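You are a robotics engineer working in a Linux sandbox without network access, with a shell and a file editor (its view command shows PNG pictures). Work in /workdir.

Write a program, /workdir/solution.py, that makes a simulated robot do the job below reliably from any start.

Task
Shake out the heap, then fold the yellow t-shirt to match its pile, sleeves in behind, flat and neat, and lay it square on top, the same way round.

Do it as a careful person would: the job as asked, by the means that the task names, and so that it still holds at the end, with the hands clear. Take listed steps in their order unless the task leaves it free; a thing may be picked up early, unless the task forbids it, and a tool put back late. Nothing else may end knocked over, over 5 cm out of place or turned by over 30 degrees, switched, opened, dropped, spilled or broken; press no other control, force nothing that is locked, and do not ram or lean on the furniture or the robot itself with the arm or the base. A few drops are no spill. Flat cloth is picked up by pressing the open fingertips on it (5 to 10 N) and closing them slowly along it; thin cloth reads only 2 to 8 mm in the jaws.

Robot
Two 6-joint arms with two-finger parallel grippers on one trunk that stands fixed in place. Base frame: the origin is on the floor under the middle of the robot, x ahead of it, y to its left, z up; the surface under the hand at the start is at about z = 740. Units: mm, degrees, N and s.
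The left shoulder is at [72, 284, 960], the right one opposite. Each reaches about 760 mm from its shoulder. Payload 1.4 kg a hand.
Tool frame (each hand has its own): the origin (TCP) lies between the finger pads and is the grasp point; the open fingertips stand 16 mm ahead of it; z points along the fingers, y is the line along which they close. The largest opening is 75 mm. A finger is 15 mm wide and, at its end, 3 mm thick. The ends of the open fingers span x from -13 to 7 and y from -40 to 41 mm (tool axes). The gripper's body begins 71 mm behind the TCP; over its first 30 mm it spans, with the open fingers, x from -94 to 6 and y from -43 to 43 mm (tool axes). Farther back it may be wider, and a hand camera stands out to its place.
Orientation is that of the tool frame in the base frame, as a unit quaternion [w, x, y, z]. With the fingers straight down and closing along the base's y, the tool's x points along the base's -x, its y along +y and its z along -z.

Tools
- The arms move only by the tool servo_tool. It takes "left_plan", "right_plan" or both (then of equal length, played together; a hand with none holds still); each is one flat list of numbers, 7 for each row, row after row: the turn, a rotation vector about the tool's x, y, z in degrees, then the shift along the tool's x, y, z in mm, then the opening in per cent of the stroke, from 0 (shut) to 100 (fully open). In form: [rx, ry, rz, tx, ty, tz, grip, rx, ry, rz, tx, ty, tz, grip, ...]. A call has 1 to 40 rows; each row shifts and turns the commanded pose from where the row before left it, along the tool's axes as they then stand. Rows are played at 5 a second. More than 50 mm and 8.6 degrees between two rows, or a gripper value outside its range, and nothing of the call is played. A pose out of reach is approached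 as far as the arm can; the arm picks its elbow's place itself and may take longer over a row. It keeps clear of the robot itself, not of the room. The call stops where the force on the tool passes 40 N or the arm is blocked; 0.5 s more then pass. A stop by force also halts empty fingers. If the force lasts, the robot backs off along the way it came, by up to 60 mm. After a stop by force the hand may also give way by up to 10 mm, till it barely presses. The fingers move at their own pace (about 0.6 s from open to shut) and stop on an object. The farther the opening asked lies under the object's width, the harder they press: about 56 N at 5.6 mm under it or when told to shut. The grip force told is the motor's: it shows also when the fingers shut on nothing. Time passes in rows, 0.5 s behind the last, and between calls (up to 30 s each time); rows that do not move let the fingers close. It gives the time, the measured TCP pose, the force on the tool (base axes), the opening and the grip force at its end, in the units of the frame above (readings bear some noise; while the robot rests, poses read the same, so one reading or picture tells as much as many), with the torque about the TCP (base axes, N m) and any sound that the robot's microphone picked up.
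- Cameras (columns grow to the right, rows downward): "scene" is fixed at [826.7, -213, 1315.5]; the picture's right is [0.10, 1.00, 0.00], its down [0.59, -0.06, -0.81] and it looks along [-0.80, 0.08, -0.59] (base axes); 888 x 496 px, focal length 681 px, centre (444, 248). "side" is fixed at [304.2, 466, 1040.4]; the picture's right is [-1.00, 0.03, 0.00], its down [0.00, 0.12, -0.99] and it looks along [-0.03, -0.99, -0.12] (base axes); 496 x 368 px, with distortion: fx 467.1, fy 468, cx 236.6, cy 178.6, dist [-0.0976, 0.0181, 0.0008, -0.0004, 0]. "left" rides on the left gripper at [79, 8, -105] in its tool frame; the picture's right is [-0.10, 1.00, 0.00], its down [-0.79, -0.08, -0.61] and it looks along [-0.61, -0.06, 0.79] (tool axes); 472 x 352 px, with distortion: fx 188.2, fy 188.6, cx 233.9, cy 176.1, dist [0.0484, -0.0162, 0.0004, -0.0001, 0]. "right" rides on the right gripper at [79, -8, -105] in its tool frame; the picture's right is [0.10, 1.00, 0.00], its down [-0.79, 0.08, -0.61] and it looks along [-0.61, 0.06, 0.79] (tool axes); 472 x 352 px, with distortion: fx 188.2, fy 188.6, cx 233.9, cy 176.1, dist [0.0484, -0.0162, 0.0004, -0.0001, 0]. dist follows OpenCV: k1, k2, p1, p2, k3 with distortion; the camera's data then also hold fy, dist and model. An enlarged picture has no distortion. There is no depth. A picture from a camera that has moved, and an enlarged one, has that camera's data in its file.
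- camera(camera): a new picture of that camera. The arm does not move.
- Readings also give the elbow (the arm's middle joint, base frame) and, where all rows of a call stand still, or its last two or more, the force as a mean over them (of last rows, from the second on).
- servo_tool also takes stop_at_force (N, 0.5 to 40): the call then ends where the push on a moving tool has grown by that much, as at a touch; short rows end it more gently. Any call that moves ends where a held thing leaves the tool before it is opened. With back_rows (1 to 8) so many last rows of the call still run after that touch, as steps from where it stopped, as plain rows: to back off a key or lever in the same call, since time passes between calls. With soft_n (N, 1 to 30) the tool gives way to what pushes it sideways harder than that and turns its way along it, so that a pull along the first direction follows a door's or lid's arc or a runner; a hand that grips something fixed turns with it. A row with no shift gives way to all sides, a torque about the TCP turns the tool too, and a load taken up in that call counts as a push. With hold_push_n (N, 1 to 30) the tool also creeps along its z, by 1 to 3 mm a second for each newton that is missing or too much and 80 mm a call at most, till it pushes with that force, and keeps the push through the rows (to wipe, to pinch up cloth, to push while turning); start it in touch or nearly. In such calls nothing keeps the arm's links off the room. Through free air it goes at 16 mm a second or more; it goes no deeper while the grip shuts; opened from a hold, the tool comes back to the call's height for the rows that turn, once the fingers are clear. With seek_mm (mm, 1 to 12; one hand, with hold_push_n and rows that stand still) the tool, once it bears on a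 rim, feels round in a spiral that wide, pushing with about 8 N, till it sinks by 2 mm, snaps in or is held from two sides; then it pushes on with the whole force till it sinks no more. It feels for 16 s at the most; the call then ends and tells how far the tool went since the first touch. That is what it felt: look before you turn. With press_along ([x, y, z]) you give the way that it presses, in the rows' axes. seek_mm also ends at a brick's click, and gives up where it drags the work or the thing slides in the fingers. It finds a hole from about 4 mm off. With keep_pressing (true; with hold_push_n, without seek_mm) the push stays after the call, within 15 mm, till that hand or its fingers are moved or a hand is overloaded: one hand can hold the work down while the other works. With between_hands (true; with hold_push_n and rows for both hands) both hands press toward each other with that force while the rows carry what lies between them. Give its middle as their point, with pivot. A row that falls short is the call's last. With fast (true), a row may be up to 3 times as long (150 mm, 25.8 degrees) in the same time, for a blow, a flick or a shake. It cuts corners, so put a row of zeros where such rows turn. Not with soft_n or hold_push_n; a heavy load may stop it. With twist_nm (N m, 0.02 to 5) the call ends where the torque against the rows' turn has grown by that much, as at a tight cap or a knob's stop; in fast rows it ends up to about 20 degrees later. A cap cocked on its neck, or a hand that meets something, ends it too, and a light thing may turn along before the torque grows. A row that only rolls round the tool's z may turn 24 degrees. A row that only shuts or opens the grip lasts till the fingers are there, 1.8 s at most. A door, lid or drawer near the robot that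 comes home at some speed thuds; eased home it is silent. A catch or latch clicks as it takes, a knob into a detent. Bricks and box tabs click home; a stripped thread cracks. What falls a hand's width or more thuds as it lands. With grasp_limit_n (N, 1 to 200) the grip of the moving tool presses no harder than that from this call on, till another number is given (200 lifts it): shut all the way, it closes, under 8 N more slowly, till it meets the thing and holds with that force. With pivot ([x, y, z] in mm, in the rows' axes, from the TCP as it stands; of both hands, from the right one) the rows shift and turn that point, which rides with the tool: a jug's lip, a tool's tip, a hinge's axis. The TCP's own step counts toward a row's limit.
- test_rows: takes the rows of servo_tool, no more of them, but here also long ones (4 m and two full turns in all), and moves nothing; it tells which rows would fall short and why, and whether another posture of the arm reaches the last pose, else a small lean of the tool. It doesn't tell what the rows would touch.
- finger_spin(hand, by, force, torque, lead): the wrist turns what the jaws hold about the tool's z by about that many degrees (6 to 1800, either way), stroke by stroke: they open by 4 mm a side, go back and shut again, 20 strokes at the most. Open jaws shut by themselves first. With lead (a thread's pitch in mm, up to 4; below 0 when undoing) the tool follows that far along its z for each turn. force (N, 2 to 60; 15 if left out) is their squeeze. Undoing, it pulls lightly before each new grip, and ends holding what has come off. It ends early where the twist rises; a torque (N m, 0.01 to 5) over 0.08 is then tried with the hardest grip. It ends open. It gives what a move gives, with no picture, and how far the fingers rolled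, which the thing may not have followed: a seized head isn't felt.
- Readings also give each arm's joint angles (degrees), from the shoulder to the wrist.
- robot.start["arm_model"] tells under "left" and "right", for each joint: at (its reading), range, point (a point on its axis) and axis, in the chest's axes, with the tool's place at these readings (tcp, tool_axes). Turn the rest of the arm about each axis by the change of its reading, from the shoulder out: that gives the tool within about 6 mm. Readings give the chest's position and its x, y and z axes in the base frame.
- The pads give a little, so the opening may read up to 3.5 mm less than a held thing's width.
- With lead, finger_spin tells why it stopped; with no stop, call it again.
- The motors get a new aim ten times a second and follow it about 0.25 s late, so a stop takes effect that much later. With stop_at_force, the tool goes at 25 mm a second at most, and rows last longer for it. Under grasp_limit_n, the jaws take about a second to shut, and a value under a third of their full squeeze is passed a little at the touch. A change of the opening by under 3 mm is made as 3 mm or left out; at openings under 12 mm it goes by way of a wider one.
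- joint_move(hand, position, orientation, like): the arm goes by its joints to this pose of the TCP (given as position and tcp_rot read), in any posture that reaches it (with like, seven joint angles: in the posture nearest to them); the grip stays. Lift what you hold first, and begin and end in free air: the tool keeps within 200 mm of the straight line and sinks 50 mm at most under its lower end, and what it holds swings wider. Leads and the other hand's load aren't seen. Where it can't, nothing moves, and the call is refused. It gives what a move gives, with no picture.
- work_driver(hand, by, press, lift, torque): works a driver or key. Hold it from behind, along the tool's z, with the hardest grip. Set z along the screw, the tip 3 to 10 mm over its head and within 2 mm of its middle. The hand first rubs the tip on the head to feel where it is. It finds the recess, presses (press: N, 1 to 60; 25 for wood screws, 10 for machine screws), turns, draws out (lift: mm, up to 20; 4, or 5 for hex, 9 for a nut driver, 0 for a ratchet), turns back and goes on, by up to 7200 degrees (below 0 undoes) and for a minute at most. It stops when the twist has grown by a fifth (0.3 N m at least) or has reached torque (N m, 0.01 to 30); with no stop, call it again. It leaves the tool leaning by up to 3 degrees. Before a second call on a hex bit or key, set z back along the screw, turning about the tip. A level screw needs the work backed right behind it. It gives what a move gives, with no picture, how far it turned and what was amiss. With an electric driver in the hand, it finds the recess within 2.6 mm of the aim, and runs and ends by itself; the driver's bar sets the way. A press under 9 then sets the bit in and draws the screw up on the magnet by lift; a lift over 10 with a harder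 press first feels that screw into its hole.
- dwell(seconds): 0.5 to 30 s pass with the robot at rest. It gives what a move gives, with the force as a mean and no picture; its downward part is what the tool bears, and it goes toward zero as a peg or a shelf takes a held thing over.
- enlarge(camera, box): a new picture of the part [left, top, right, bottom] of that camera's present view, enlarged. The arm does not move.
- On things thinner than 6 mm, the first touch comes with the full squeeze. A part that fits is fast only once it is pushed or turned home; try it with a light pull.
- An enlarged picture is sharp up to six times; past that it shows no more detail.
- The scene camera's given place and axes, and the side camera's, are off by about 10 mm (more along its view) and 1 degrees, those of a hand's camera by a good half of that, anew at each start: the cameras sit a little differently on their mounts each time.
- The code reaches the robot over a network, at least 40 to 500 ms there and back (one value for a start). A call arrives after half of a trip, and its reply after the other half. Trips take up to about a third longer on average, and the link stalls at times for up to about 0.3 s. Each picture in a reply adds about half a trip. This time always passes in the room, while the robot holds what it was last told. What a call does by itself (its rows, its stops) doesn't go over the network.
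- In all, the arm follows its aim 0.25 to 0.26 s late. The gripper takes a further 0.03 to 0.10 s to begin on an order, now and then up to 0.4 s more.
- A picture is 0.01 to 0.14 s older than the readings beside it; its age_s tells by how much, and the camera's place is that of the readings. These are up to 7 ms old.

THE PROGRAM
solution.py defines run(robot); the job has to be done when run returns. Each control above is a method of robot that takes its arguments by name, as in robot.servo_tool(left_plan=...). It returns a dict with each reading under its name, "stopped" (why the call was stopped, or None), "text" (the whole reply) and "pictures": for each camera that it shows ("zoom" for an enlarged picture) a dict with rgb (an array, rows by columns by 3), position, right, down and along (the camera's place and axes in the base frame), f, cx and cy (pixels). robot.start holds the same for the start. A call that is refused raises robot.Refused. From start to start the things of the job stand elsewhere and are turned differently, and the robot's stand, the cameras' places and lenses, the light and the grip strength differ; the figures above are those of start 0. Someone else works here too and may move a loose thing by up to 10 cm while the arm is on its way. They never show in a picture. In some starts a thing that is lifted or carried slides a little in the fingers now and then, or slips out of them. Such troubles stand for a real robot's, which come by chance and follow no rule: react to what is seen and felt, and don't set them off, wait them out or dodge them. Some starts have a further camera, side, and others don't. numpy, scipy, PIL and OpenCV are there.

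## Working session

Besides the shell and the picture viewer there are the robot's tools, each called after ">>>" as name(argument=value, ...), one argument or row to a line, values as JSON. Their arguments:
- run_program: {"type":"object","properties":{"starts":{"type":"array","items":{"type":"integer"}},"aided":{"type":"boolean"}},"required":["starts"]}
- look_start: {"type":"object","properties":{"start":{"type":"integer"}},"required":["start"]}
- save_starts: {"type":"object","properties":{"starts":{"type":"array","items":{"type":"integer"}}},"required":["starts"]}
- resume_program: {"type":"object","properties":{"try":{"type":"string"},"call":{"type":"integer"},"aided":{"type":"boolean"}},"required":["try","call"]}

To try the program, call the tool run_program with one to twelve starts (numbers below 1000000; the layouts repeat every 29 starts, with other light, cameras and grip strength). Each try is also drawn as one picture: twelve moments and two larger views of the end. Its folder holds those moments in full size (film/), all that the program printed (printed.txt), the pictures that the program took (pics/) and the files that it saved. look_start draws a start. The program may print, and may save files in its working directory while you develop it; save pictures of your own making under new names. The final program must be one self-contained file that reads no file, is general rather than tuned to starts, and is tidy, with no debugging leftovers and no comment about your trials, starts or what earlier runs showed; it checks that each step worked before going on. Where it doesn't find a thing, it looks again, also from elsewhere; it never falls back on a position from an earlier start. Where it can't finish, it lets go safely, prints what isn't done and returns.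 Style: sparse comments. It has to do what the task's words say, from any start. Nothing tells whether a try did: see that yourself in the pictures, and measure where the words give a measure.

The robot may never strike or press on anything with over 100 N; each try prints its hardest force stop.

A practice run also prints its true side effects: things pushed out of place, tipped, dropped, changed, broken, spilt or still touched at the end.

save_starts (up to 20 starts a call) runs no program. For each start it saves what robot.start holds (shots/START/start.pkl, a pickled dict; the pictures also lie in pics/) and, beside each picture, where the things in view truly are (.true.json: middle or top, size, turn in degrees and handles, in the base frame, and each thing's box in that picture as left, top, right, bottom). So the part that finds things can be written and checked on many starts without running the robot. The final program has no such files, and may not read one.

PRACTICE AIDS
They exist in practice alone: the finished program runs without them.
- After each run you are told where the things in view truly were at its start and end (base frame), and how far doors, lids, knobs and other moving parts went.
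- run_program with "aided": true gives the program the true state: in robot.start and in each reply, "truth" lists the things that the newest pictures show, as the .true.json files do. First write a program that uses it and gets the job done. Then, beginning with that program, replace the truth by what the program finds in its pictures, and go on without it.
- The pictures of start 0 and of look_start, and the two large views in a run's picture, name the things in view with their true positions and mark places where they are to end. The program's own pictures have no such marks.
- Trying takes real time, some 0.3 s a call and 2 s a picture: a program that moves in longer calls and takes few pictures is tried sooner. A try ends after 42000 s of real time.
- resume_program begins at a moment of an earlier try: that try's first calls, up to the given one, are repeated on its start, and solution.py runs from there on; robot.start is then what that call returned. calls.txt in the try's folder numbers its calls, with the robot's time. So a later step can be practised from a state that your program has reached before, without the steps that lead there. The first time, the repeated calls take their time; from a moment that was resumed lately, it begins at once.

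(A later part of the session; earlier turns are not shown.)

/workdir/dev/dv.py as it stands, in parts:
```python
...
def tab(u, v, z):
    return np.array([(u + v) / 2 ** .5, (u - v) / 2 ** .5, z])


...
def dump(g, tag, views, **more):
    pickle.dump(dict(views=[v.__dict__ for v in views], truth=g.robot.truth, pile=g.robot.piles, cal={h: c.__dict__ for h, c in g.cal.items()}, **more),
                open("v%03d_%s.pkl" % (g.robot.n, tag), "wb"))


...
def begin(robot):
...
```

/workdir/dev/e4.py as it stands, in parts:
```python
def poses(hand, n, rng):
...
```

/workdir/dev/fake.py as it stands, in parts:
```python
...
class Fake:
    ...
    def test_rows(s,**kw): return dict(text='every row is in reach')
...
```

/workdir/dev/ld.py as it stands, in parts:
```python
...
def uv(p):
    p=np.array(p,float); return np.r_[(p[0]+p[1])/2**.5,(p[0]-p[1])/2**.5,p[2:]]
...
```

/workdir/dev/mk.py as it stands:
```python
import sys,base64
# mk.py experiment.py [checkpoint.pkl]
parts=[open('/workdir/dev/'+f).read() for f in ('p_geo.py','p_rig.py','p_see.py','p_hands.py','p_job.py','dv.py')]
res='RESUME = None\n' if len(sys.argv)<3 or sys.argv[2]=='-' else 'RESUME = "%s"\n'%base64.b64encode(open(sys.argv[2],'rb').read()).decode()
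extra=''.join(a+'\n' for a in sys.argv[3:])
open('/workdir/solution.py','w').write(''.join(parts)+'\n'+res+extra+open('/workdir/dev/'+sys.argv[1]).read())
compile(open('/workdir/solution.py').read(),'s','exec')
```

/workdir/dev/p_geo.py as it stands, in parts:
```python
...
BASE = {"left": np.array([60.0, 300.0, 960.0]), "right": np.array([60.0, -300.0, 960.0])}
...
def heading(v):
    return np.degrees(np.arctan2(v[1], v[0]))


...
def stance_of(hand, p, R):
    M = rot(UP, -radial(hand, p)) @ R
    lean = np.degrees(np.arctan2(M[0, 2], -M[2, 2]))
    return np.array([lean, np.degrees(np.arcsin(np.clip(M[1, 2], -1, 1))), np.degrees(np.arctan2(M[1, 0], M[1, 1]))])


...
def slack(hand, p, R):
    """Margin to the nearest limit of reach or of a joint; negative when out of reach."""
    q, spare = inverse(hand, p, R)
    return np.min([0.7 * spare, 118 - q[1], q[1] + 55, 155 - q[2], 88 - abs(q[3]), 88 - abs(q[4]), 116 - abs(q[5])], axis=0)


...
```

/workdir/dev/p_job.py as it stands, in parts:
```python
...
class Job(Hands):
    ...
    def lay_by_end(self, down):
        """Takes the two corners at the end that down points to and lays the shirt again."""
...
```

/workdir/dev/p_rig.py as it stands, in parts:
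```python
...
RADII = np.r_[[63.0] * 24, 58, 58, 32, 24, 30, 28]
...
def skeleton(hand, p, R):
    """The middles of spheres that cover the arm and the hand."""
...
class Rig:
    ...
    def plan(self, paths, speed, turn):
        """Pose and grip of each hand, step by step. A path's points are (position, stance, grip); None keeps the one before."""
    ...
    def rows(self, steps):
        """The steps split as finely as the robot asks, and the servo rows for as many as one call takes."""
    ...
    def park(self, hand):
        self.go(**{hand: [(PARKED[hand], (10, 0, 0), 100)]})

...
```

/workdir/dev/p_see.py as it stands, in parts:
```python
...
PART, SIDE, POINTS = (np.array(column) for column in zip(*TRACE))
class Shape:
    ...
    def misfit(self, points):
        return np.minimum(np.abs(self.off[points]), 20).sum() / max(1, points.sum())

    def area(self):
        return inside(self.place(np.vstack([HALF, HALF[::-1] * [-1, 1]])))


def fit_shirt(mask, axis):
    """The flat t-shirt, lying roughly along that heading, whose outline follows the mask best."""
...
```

View /workdir/v/a.jpg

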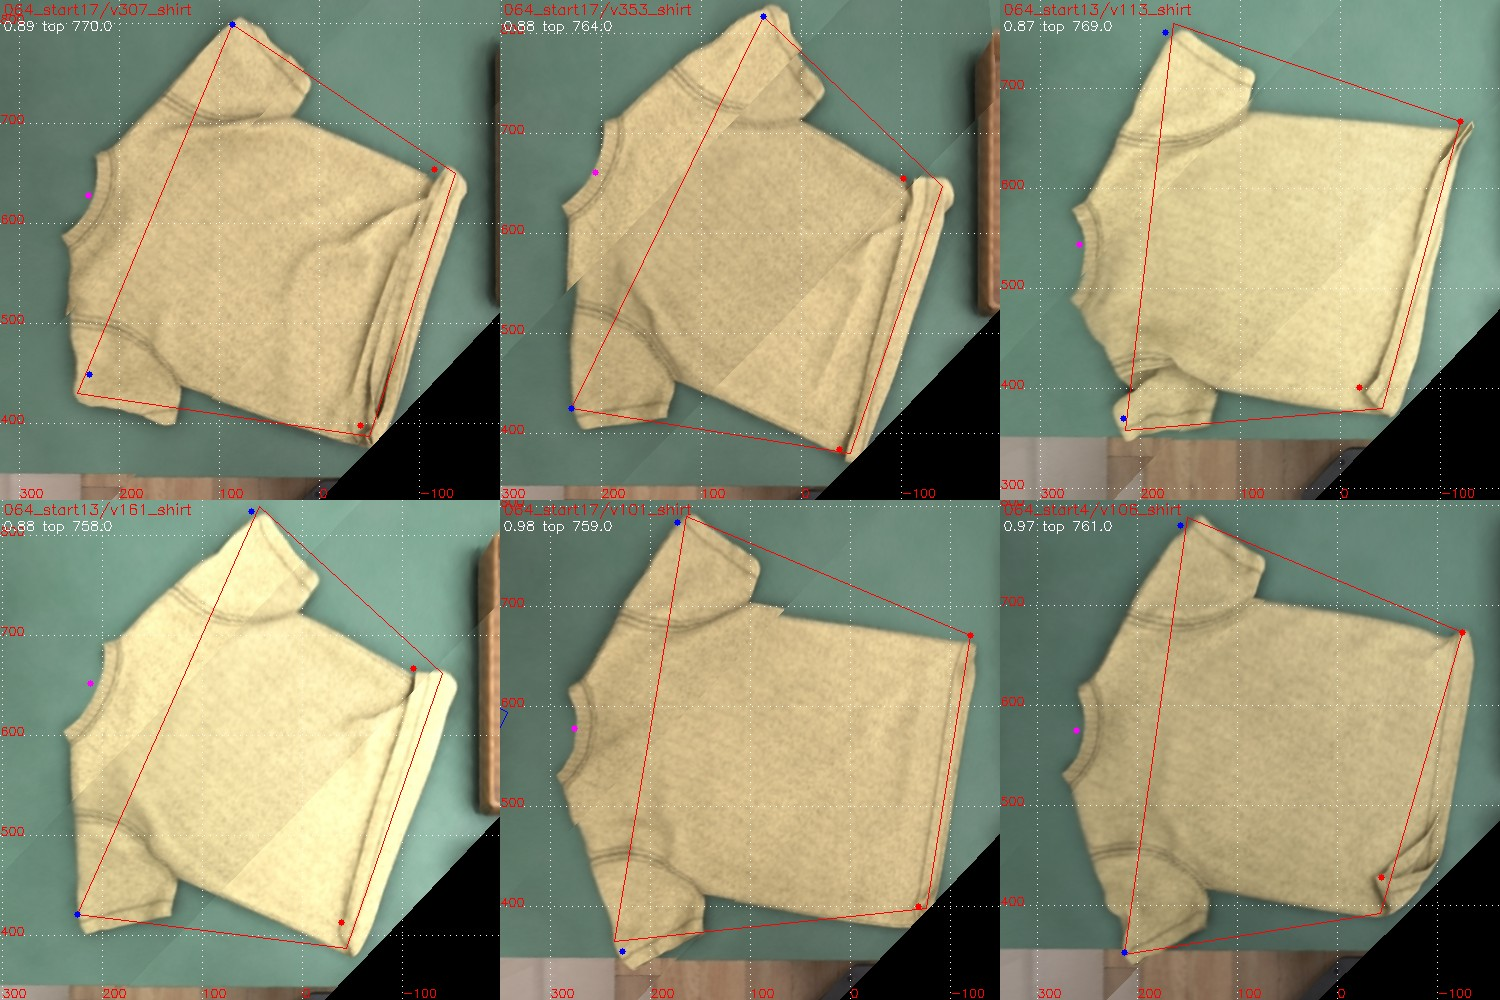

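```bash
cd /workdir/dev && cat > t_fit.py <<'E'
from ld import *
import zlib,re
out=[]
for g in sys.argv[1:]:
  for d in sorted(glob.glob('/workdir/runs/'+g)):
    L=open(d+'/log.txt').read().split('\n')
    for i,l in enumerate(L):
        if l.startswith('    fit') and float(l.split()[4])>.25:
            n=int(re.search(r'#(\d+)',L[i-1]).group(1))
            c=pickle.loads(zlib.decompress(open(d+'/c%03d.pkl'%n,'rb').read()))['rig']
            out.append((d[14:]+'/%d'%n,c))
            a,b=(fit_shirt(c['mask'],heading(c[k])) for k in('along','into'))
            f=lambda s:'%.1f %.1f hem %.1f in %.2f %s'%(s.misfit(PART!='x'),s.misfit(PART!='sleeve'),s.misfit(POINTS[:,1]>230),(s.area()&c['mask']).sum()/c['mask'].sum(),uv(s.down*10).round())
            print(out[-1][0],'%.2f |'%a.share,f(a),'|',f(b))
pickle.dump(out,open('/tmp/states.pkl','wb'))
E
python3 t_fit.py 064_start4 064_start16 064_start17 064_start13 058_start5 058_start7 064_start5 064_start11 064_start26
```

```text
064_start4/78 0.68 | 10.8 8.4 hem 2.3 in 0.95 [10.  1.] | 13.8 11.5 hem 14.3 in 0.95 [  0. -10.]
064_start4/106 0.99 | 3.8 4.1 hem 4.3 in 0.98 [-10.  -2.] | 13.0 11.2 hem 7.8 in 0.78 [-2. 10.]
064_start4/218 0.32 | 16.4 14.7 hem 11.5 in 0.96 [-10.   2.] | 16.2 14.3 hem 10.6 in 0.99 [ 1. 10.]
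064_start4/245 0.62 | 14.1 14.6 hem 19.9 in 0.92 [10. -1.] | 12.4 12.6 hem 10.2 in 0.99 [ 7. -7.]
064_start4/267 0.68 | 14.8 12.3 hem 7.1 in 0.80 [-10.  -1.] | 9.9 8.8 hem 10.3 in 0.99 [ -0. -10.]
064_start4/290 0.71 | 14.1 11.8 hem 6.4 in 0.78 [-10.  -2.] | 9.9 8.7 hem 9.8 in 0.98 [  1. -10.]
064_start4/312 0.74 | 14.6 12.0 hem 6.6 in 0.79 [-10.  -3.] | 9.6 8.3 hem 9.4 in 0.98 [  1. -10.]
064_start4/334 0.75 | 14.2 11.9 hem 6.9 in 0.78 [-10.  -2.] | 9.4 8.0 hem 9.2 in 0.99 [  1. -10.]
064_start4/357 0.76 | 14.1 11.7 hem 6.8 in 0.78 [-10.  -2.] | 9.2 7.7 hem 8.9 in 0.99 [  2. -10.]
064_start4/379 0.77 | 13.9 11.5 hem 6.5 in 0.78 [-10.  -2.] | 9.2 7.7 hem 8.8 in 0.99 [  2. -10.]
064_start4/402 0.80 | 12.4 10.4 hem 8.7 in 0.90 [ 6. -8.] | 12.4 10.2 hem 10.6 in 0.99 [ 4. -9.]
064_start4/424 0.70 | 13.4 10.9 hem 6.5 in 1.00 [-9. -3.] | 13.1 10.3 hem 6.2 in 0.88 [-4.  9.]
064_start4/446 0.77 | 11.3 8.1 hem 9.2 in 0.99 [9. 4.] | 13.7 11.6 hem 7.5 in 0.82 [-4.  9.]
064_start4/463 0.75 | 12.1 9.2 hem 11.2 in 1.00 [9. 4.] | 13.4 10.8 hem 6.1 in 0.85 [ 3. -9.]
064_start16/103 0.40 | 14.6 12.6 hem 8.4 in 0.97 [ 7. -7.] | 14.9 13.9 hem 18.8 in 0.96 [-7.  7.]
064_start16/147 0.67 | 12.5 12.7 hem 17.1 in 0.98 [-9.  4.] | 13.7 11.2 hem 11.5 in 0.96 [-3. 10.]
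064_start16/161 0.67 | 12.2 12.7 hem 17.0 in 0.98 [-9.  4.] | 13.6 10.6 hem 7.7 in 0.98 [ 1. 10.]
064_start16/183 0.43 | 15.2 14.0 hem 10.6 in 0.98 [ 8. -6.] | 12.9 13.5 hem 15.3 in 0.99 [-5.  9.]
064_start16/205 0.60 | 14.0 11.2 hem 6.8 in 0.88 [-10.  -1.] | 13.9 11.2 hem 8.1 in 0.99 [  1. -10.]
064_start16/241 0.58 | 13.6 10.6 hem 6.3 in 0.92 [-10.  -1.] | 14.0 11.2 hem 7.0 in 0.99 [  1. -10.]
064_start16/277 0.57 | 13.7 10.8 hem 6.1 in 0.93 [-10.  -0.] | 14.1 11.3 hem 6.8 in 0.99 [  0. -10.]
064_start16/300 0.62 | 14.1 12.1 hem 10.0 in 1.00 [ 8. -6.] | 13.6 11.7 hem 12.8 in 0.99 [-2. 10.]
064_start16/312 0.58 | 14.0 11.1 hem 5.8 in 0.93 [-10.  -2.] | 14.3 11.7 hem 7.9 in 0.99 [  2. -10.]
064_start16/348 0.53 | 13.9 11.0 hem 6.1 in 0.95 [-10.  -2.] | 14.2 11.5 hem 7.7 in 0.99 [  2. -10.]
064_start16/384 0.53 | 13.5 10.5 hem 5.5 in 0.97 [-10.  -1.] | 13.9 11.1 hem 6.8 in 0.98 [  1. -10.]
064_start17/78 0.67 | 10.5 8.2 hem 2.0 in 0.95 [10.  2.] | 13.9 11.5 hem 13.9 in 0.95 [  0. -10.]
064_start17/101 0.99 | 2.9 2.7 hem 2.0 in 0.99 [-10.  -2.] | 13.0 11.2 hem 7.7 in 0.78 [-2. 10.]
064_start17/253 0.72 | 12.1 8.8 hem 7.8 in 0.99 [10. -0.] | 14.2 11.5 hem 6.3 in 0.83 [ -0. -10.]
064_start17/284 0.78 | 10.2 7.5 hem 1.9 in 1.00 [9. 3.] | 12.9 11.1 hem 6.5 in 0.92 [ 3. -9.]
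064_start17/307 0.91 | 8.4 8.8 hem 12.7 in 0.98 [-9. -4.] | 13.7 11.1 hem 8.3 in 0.87 [-7.  8.]
064_start17/330 0.98 | 3.8 3.1 hem 1.9 in 0.98 [10.  1.] | 12.9 11.2 hem 7.6 in 0.79 [-1. 10.]
064_start17/353 0.90 | 7.1 8.7 hem 12.9 in 0.98 [-9. -4.] | 12.6 10.6 hem 9.2 in 0.88 [6. 8.]
064_start17/375 0.94 | 6.8 5.8 hem 5.5 in 0.99 [10.  0.] | 12.8 11.1 hem 7.8 in 0.81 [  1. -10.]
064_start17/398 0.81 | 13.0 10.6 hem 10.2 in 0.95 [9. 5.] | 14.2 12.4 hem 8.6 in 0.86 [-3.  9.]
064_start17/423 0.84 | 8.6 8.3 hem 3.4 in 0.98 [10.  1.] | 12.1 9.9 hem 6.0 in 0.92 [  1. -10.]
064_start17/446 0.95 | 5.3 3.8 hem 4.1 in 0.99 [-10.  -2.] | 13.2 11.5 hem 7.7 in 0.80 [-2. 10.]
064_start13/85 0.68 | 11.2 8.2 hem 1.8 in 0.94 [10.  1.] | 13.8 11.4 hem 14.0 in 0.95 [  0. -10.]
064_start13/113 0.90 | 8.1 7.8 hem 10.1 in 0.99 [-10.  -1.] | 13.8 11.7 hem 9.6 in 0.88 [ -1. -10.]
064_start13/138 0.81 | 9.0 7.3 hem 1.7 in 0.97 [10.  2.] | 11.1 7.8 hem 3.4 in 0.93 [  2. -10.]
064_start13/161 0.90 | 6.9 8.5 hem 12.7 in 0.98 [-9. -4.] | 12.5 10.6 hem 9.2 in 0.88 [7. 8.]
064_start13/184 0.93 | 6.7 5.8 hem 3.8 in 0.99 [10. -0.] | 14.2 12.0 hem 10.5 in 0.85 [  2. -10.]
064_start13/207 0.86 | 10.0 8.7 hem 3.3 in 0.99 [-10.  -2.] | 13.6 12.3 hem 8.8 in 0.86 [  2. -10.]
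064_start13/230 0.97 | 4.7 3.4 hem 1.7 in 0.98 [-10.  -3.] | 13.8 11.4 hem 10.5 in 0.83 [-4.  9.]
058_start5/78 0.33 | 15.7 13.9 hem 19.1 in 0.99 [-7. -7.] | 15.7 13.9 hem 19.1 in 0.99 [-7. -7.]
058_start5/90 0.37 | 15.6 14.1 hem 19.2 in 0.96 [-7. -7.] | 15.8 13.7 hem 10.5 in 0.97 [-5.  9.]
058_start5/102 0.39 | 15.5 14.1 hem 19.2 in 0.97 [-8. -7.] | 15.8 13.8 hem 11.0 in 0.97 [-4.  9.]
058_start5/114 0.39 | 15.5 14.2 hem 19.2 in 0.96 [-8. -7.] | 14.3 15.8 hem 20.0 in 0.97 [4. 9.]
058_start5/126 0.39 | 15.6 14.4 hem 19.2 in 0.95 [-7. -7.] | 14.2 15.7 hem 20.0 in 0.98 [4. 9.]
058_start7/104 0.61 | 12.5 11.2 hem 7.2 in 0.97 [10. -3.] | 14.0 11.3 hem 8.7 in 0.99 [  1. -10.]
058_start7/127 0.89 | 7.9 9.9 hem 14.9 in 0.99 [-9. -4.] | 13.6 11.4 hem 8.8 in 0.83 [  3. -10.]
058_start7/151 0.96 | 5.7 5.9 hem 4.8 in 0.98 [10.  0.] | 13.1 11.5 hem 8.5 in 0.81 [  1. -10.]
064_start5/78 0.67 | 10.9 8.0 hem 1.6 in 0.95 [10.  2.] | 13.6 10.8 hem 6.0 in 0.98 [  3. -10.]
064_start5/101 0.98 | 3.8 3.1 hem 2.5 in 0.99 [-10.  -2.] | 12.9 11.2 hem 7.5 in 0.79 [-3. 10.]
064_start11/103 0.70 | 10.9 7.8 hem 2.3 in 0.96 [10.  0.] | 13.0 10.2 hem 6.5 in 0.98 [-0. 10.]
064_start11/126 0.98 | 4.6 4.3 hem 4.6 in 0.98 [-9. -4.] | 4.6 4.4 hem 4.6 in 0.98 [-9. -4.]
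064_start26/121 0.70 | 9.7 7.1 hem 1.4 in 0.99 [10.  0.] | 13.3 10.6 hem 7.0 in 0.97 [ 0. 10.]
064_start26/144 0.96 | 4.4 2.7 hem 2.5 in 0.99 [-10.  -2.] | 10.8 10.7 hem 9.3 in 0.90 [7. 7.]
```

```bash
cd /workdir/dev && cat > rp.py <<'E'
from ld import *
import zlib,re
class Stub:
    Refused=KeyError
def job(f):
    c=pickle.loads(zlib.decompress(open('/workdir/runs/'+f+'.pkl','rb').read()))
    r=Stub(); r.start=c['last']; g=Job(r)
    for k,v in c['rig'].items():
        if isinstance(v,tuple) and isinstance(v[0],str):
            o=object.__new__(globals()[v[0][1:]]); o.__dict__.update(v[1]); v=o
        setattr(g,k,v)
    for h in g.cal: g.cal[h].__dict__.update(c['cal'][h])
    return g
def where(poses):
    a,b=[skeleton(h,*poses[h]) for h in BASE]; d=cdist(a,b)-RADII-RADII[:,None]; i,j=np.unravel_index(d.argmin(),d.shape)
    n=lambda k:'link%d.%d'%(k%4,k//4) if k<24 else 'S%d'%(k-24)
    return '%.0f %s %s'%(d.min(),n(i),n(j))
E
cat > t_ap.py <<'E'
from rp import *
for f,act in (('064_start16/c147',lambda g,s:g.lay_by_end(g.along)),('064_start19/c124',lambda g,s:g.lay_by_end(s.down)),('064_start4/c402',lambda g,s:g.lay_by_end(s.down))):
    g=job(f); s=fit_shirt(g.mask,heading(g.along))
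    def go(speed=60,turn=12,**paths):
        for k,st in enumerate(g.rows(g.plan(paths,speed,turn))[0]):
            P={h:st[h][0] for h in BASE}
            if k>7: print(k+1,where(P),*[(uv(P[h][0]).round(),stance_of(h,*P[h]).round()) for h in BASE])
        raise KeyError
    g.go=go
    try: act(g,s)
    except KeyError: print()
E
python3 t_ap.py | sed 's/array//g'; grep -B3 -A6 "call 96" ../runs/064_start14/log.txt | cut -c1-120
```

```text
9 157 S1 link2.0 (([219., 316., 899.]), ([ 34.,   4., -10.])) (([178., 733., 839.]), ([ 26., -19.,  32.]))
10 103 S1 link2.0 (([179., 374., 881.]), ([ 38.,   5., -11.])) (([178., 733., 839.]), ([ 26., -19.,  32.]))
11 57 S1 link2.1 (([139., 431., 863.]), ([ 42.,   7., -12.])) (([178., 733., 839.]), ([ 26., -19.,  32.]))
12 15 link3.5 link2.0 (([100., 488., 845.]), ([ 46.,   8., -13.])) (([178., 733., 839.]), ([ 26., -19.,  32.]))
13 34 link3.5 link2.0 (([ 99., 489., 810.]), ([ 46.,   8., -13.])) (([178., 733., 804.]), ([ 26., -19.,  32.]))

9 350 S1 link2.2 (([390.,  97., 969.]), ([17., -0., -2.])) (([188., 716., 836.]), ([  20.,  -33., -112.]))
10 278 S1 link2.2 (([354., 162., 948.]), ([21., -0., -2.])) (([188., 716., 836.]), ([  20.,  -33., -112.]))
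11 210 S1 link2.2 (([318., 226., 928.]), ([25., -0., -2.])) (([188., 716., 836.]), ([  20.,  -33., -112.]))
12 144 S1 link2.2 (([282., 290., 907.]), ([29., -0., -2.])) (([188., 716., 836.]), ([  20.,  -33., -112.]))
13 82 S1 link2.2 (([247., 354., 887.]), ([33., -0., -2.])) (([188., 716., 836.]), ([  20.,  -33., -112.]))
14 27 S1 link2.2 (([213., 417., 867.]), ([37., -0., -2.])) (([188., 716., 836.]), ([  20.,  -33., -112.]))
15 -13 S0 link2.2 (([178., 479., 846.]), ([41., -1., -1.])) (([188., 716., 836.]), ([  20.,  -33., -112.]))
16 -1 link3.5 link2.2 (([178., 480., 791.]), ([41., -1., -1.])) (([188., 716., 781.]), ([  20.,  -33., -112.]))

9 153 S1 S4 (([202., 198., 912.]), ([ 22., -18.,  19.])) (([195., 505., 833.]), ([-5., -5., 52.]))
10 110 S1 S4 (([148., 243., 894.]), ([ 25., -22.,  24.])) (([195., 505., 833.]), ([-5., -5., 52.]))
11 67 S1 link1.4 (([ 93., 289., 875.]), ([ 27., -26.,  29.])) (([195., 505., 833.]), ([-5., -5., 52.]))
12 29 link3.4 link2.1 (([ 39., 334., 857.]), ([ 30., -30.,  34.])) (([195., 505., 833.]), ([-5., -5., 52.]))
13 -14 link3.0 link2.0 (([-15., 380., 839.]), ([ 33., -34.,  40.])) (([195., 505., 833.]), ([-5., -5., 52.]))
14 -1 link3.0 link1.4 (([-15., 380., 804.]), ([ 33., -34.,  40.])) (([195., 505., 798.]), ([-5., -5., 52.]))

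    lane [-73. 527.] 385.18 399.74
laid     #94 t=142.1 l uv [-56. 340. 753.] err [ 6. 12.  7.] F [1. 1. 2.] open 1.8 st [ 27. -25. -30.]
laid     #94 t=142.1 r uv [-82. 719. 747.] err [ 3. -7.  1.] F [-0. -3.  0.] open 1.8 st [ -0.   0. -80.]
   !! call 96 the left forearm leant on something, up to 6 N
== shirt #103 t=154 real 1260 top 764.0 open 0.7
    fit 8.12 182.29 2.29 0.71 False [-210.  544.] [100.   7.]
    aim left [ 12. -18.] 0.97 [ 5. -4. 13.]
    aim right [ 2. -2.] 0.97 [5. 2. 8.]
pressed  #107 t=161.6 l uv [165. 484. 749.] err [-1. 22. 29.] F [0. 2. 5.] open 25.8 st [37.  2. -3.]
pressed  #107 t=161.6 r uv [156. 707. 744.] err [ 6.  9. 21.] F [ 1. -0.  6.] open 34.9 st [  10.  -18. -108.]
```

```bash
cd /workdir/dev && grep -B5 -A2 "call 212" ../runs/064_start5/log.txt | cut -c1-150; grep -B2 -A6 "call 301" ../runs/064_start7/log.txt | cut -c1-150; grep -B8 -m1 "lies out of reach" ../runs/064_start17/log.txt | cut -c1-150; grep -h "robot's body" -B2 ../runs/05[5-8]*/log.txt | cut -c1-130 | grep -v aim | head -20
```

```text
closed   #209 t=299.5 l uv [244. 493. 747.] err [ 4. 23. 31.] F [-0.  4.  4.] open 2.0 st [39. -0.  1.]
pinched  #210 t=300.5 l uv [242. 486. 759.] err [ 3. -0.  2.] F [ 0. -5. -0.] open 2.0 st [39. -0.  1.]
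    half 378.14 [480. 646.] [486. 624.] [ 81. -10.] (41, 493) (41, 631)
halved   #211 t=305.0 l uv [  8. 499. 769.] err [1. 0. 9.] F [ 1. -2.  1.] open 2.0 st [72. 16. 13.]
halved   #211 t=305.0 r uv [ 30. 635. 768.] err [-0.  6.  8.] F [-0. -0.  1.] open 2.9 st [32. 16.  0.]
   !! call 212 left hand out of reach, approached as far as the arm can: row 3 (row 3: the arm would meet the robot's body; short by 25.0 mm and 2.0 d
    FAILED a pose was out of reach
== shirt #224 t=324 real 2318 top 789.0 open 0.23
halved   #300 t=331.2 l uv [ 10. 412. 765.] err [2. 0. 5.] F [ 1. -1.  0.] open 1.9 st [ 48.   8. -13.]
halved   #300 t=331.2 r uv [ 13. 538. 763.] err [1. 1. 4.] F [ 0. -1.  2.] open 2.1 st [   8.   24. -104.]
   !! call 301 left hand out of reach, approached as far as the arm can: row 3 (row 3: the arm would meet the robot's body; short by 8.0 mm and 1.0 de
   !! call 303 left hand out of reach, approached as far as the arm can: row 1 (row 1: the arm would meet the robot's body; short by 25.0 mm and 2.0 d
    FAILED a pose was out of reach
== shirt #315 t=346 real 2640 top 785.0 open 0.3
== find #319 t=349 real 2643 top 785.0 open 0.3 (475, 634, 116) (482, 626, 119)
    box [ 61. 490.] theta 174 [191. 195.] fill 0.92
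== find #323 t=352 real 2646 top 785.0 open 0.3 (475, 634, 116) (482, 626, 119)
== shirt #168 t=224 real 1512 top 769.0 open 0.7
    side 1.0 2179 0 -227.49 [209. 202. 139. 104.] [300. 451.] [-100.    6.]
    edge [203. 666.] [208. 109.] 76.42
    aim right [-0. -4.] 0.95 [5. 2. 8.]
pressed  #171 t=229.5 r uv [201. 669. 743.] err [11.  3. 19.] F [1. 1. 5.] open 35.9 st [ 11.  18. 108.]
closed   #172 t=230.9 r uv [198. 660. 741.] err [13. 10. 21.] F [0. 1. 4.] open 1.6 st [ 10.  18. 108.]
pinched  #173 t=231.8 r uv [192. 659. 756.] err [ 0.  0. -1.] F [ 1.  0. -0.] open 1.6 st [ 10.  18. 108.]
    held at 198.23 117.31
    FAILED a pose lies out of reach
hung     #66 t=99.7 r uv [ 237.  767. 1160.] err [ 15. -20. -10.] F [ 1. -4.  1.] open 2.9 st [ 74.  -0. -51.]
    lane [436. 487.] [ 53. 470.] 435.48
   !! call 84 left hand out of reach, approached as far as the arm can: row 14 (row 14: the arm would meet the robot's body; short
--
hung     #96 t=172.4 r uv [ 229.  774. 1166.] err [  7. -14.  -4.] F [ 0. -2. -1.] open 2.5 st [ 72.  -0. -57.]
    lane [390. 518.] [  8. 500.] 449.76
   !! call 103 left hand out of reach, approached as far as the arm can: row 14 (row 14: the arm would meet the robot's body; shor
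--
pinched  #208 t=325.4 r uv [250. 469. 751.] err [-0. -1. -1.] F [-0. -0.  1.] open 2.0 st [-0.  0. 63.]
    half 377.6 [-3.] [-313.    3.]
   !! call 209 right hand out of reach, approached as far as the arm can: row 15 (row 15: the arm would meet the robot's body; sho
--
pinched  #219 t=370.3 r uv [265. 505. 760.] err [ 1. -3.  8.] F [-1. -0.  1.] open 1.7 st [ 3. -4. 62.]
    half 383.39 [0.] [-327.   -8.]
   !! call 220 right hand out of reach, approached as far as the arm can: row 14 (row 14: the arm would meet the robot's body; sho
--
before   #2 t=3.4 r uv [ 53. 501. 951.] err [3. 1. 1.] F [2. 1. 0.] open 75.0 st [ 6. -0.  0.]
before   #3 t=4.9 r uv [ 51. 499. 952.] err [ 1. -2.  2.] F [-1. -1. -1.] open 75.0 st [ 0. -0.  0.]
   !! call 4 right hand out of reach, approached as far as the arm can: row 11 (row 11: the arm would meet the robot's body; short
   !! call 6 right hand out of reach, approached as far as the arm can: row 1 (row 1: the arm would meet the robot's body; short b
```

```bash
cd /workdir/dev && cat e66.py; cat > e67.py <<'E'


def run(robot):
    g, _ = begin(robot)
    g.park("left"); g.go(right=[(np.array([150.0,-620,1050]),(0,0,0),100)])
    rng = np.random.default_rng(1); out = []
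    global reachable
    reachable = lambda hand, p, R, front=None: slack(hand, p, R) >= 3
    for k in range(260):
        st = (rng.uniform(10, 75), rng.uniform(-30, 30), rng.uniform(-40, 40))
        v, z = rng.uniform(330, 540), rng.uniform(745, 830)
        try:
            fine, plans = g.rows(g.plan({"left": [(tab(260, v, 900), st, 0), (tab(200, v, z), st, 0)]}, 140, 25))
            old = dict(g.command); g.command["left"] = fine[-1]["left"][0]
            more = g.plan({"left": [(tab(-140, v, z), st, 0)]}, 11, 25)
            g.command = old
            fine, plans = g.rows(fine + more)
            out.append((fine[:40], g.robot.test_rows(**plans)["text"]))
        except (Failed, robot.Refused) as e:
            g.command = old
    pickle.dump(out, open("beam.pkl", "wb"))
E
python3 mk.py e67.py
```

```text
def run(robot):
    global CLEARANCE
    g, _ = begin(robot)
    g.park("left")
    rng = np.random.default_rng(1)
    out = []
    for u in (280, 130, 20):
        CLEARANCE = 125
        g.go(left=[(tab(u, 300, 900), (30, 0, 0), 0)], right=[(tab(u, 640, 900), (10, 0, 0), 0)])
        CLEARANCE = -100
        for k in range(110):
            sl = rng.uniform([15, -20, -30], [55, 20, 30])
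            sr = rng.uniform([-10, -25, -108], [35, 30, 108])
            du = rng.uniform(-25, 25)
            pts = [(300, 640), (385, 640)] + [(385, 385 + d) for d in range(230, 30, -10)]
            try:
                steps = g.plan(dict(left=[(tab(u, a, 790), sl, 35) for a, b in pts], right=[(tab(u + du, b, 790), sr, 35) for a, b in pts]), 110.0, 24.0)
                fine, plans = g.rows(steps)
                text = g.robot.r.test_rows(**plans)["text"]
            except (Failed, robot.Refused) as f:
                say("no", f)
                continue
            out.append((fine, text))
            if k < 4:
                say(text[:400])
    pickle.dump(out, open("gaps.pkl", "wb"))
```

>>> run_program(
  starts=[0],
  aided=true,
)

```text
start 0: the program ran to its end; ended at 41 s after 160 calls; force stops 0; side effects: none; picture: runs/065_start0/film.png
truly, at the start (base frame, mm): yellow t-shirt middle [401.0, -243.0, 773.0], its own corners (two of the hem, then the upper outer ends) [[326.0, -189.0, 750.0], [365.0, -263.0, 741.0], [410.0, -346.0, 745.0], [432.0, -153.0, 741.0]], the middle of its top edge [488.0, -274.0, 745.0], 21% lying open; steel pot middle [198.0, -467.0, 768.0], turned 135.0 degrees; brass sieve middle [136.0, -508.0, 764.0], turned 135.0 degrees; splash ring middle [98.0, -567.0, 747.0], turned 135.0 degrees; washer lid middle [19.0, -589.0, 750.0], turned 135.0 degrees; wooden caddy middle [251.0, -675.0, 756.0], turned -135.0 degrees
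truly, at the end (base frame, mm): yellow t-shirt middle [401.0, -243.0, 773.0], its own corners (two of the hem, then the upper outer ends) [[326.0, -189.0, 750.0], [365.0, -263.0, 741.0], [410.0, -346.0, 745.0], [432.0, -153.0, 741.0]], the middle of its top edge [488.0, -274.0, 745.0], 21% lying open; door middle [475.0, 546.0, 999.0], turned to 0.0 degrees (shut 0.0, open 100.0); splash ring middle [98.0, -567.0, 747.0], turned 135.0 degrees; brass sieve middle [136.0, -508.0, 764.0], turned 135.0 degrees; steel pot middle [198.0, -467.0, 768.0], turned 135.0 degrees; washer lid middle [19.0, -589.0, 750.0], turned 135.0 degrees; wooden caddy middle [251.0, -675.0, 756.0], turned -135.0 degrees
truly, parts that move: door turns from 0 (shut) to 100 (open) degrees: 0 at the start, 0 to 0 on the way, 0 at the end
```

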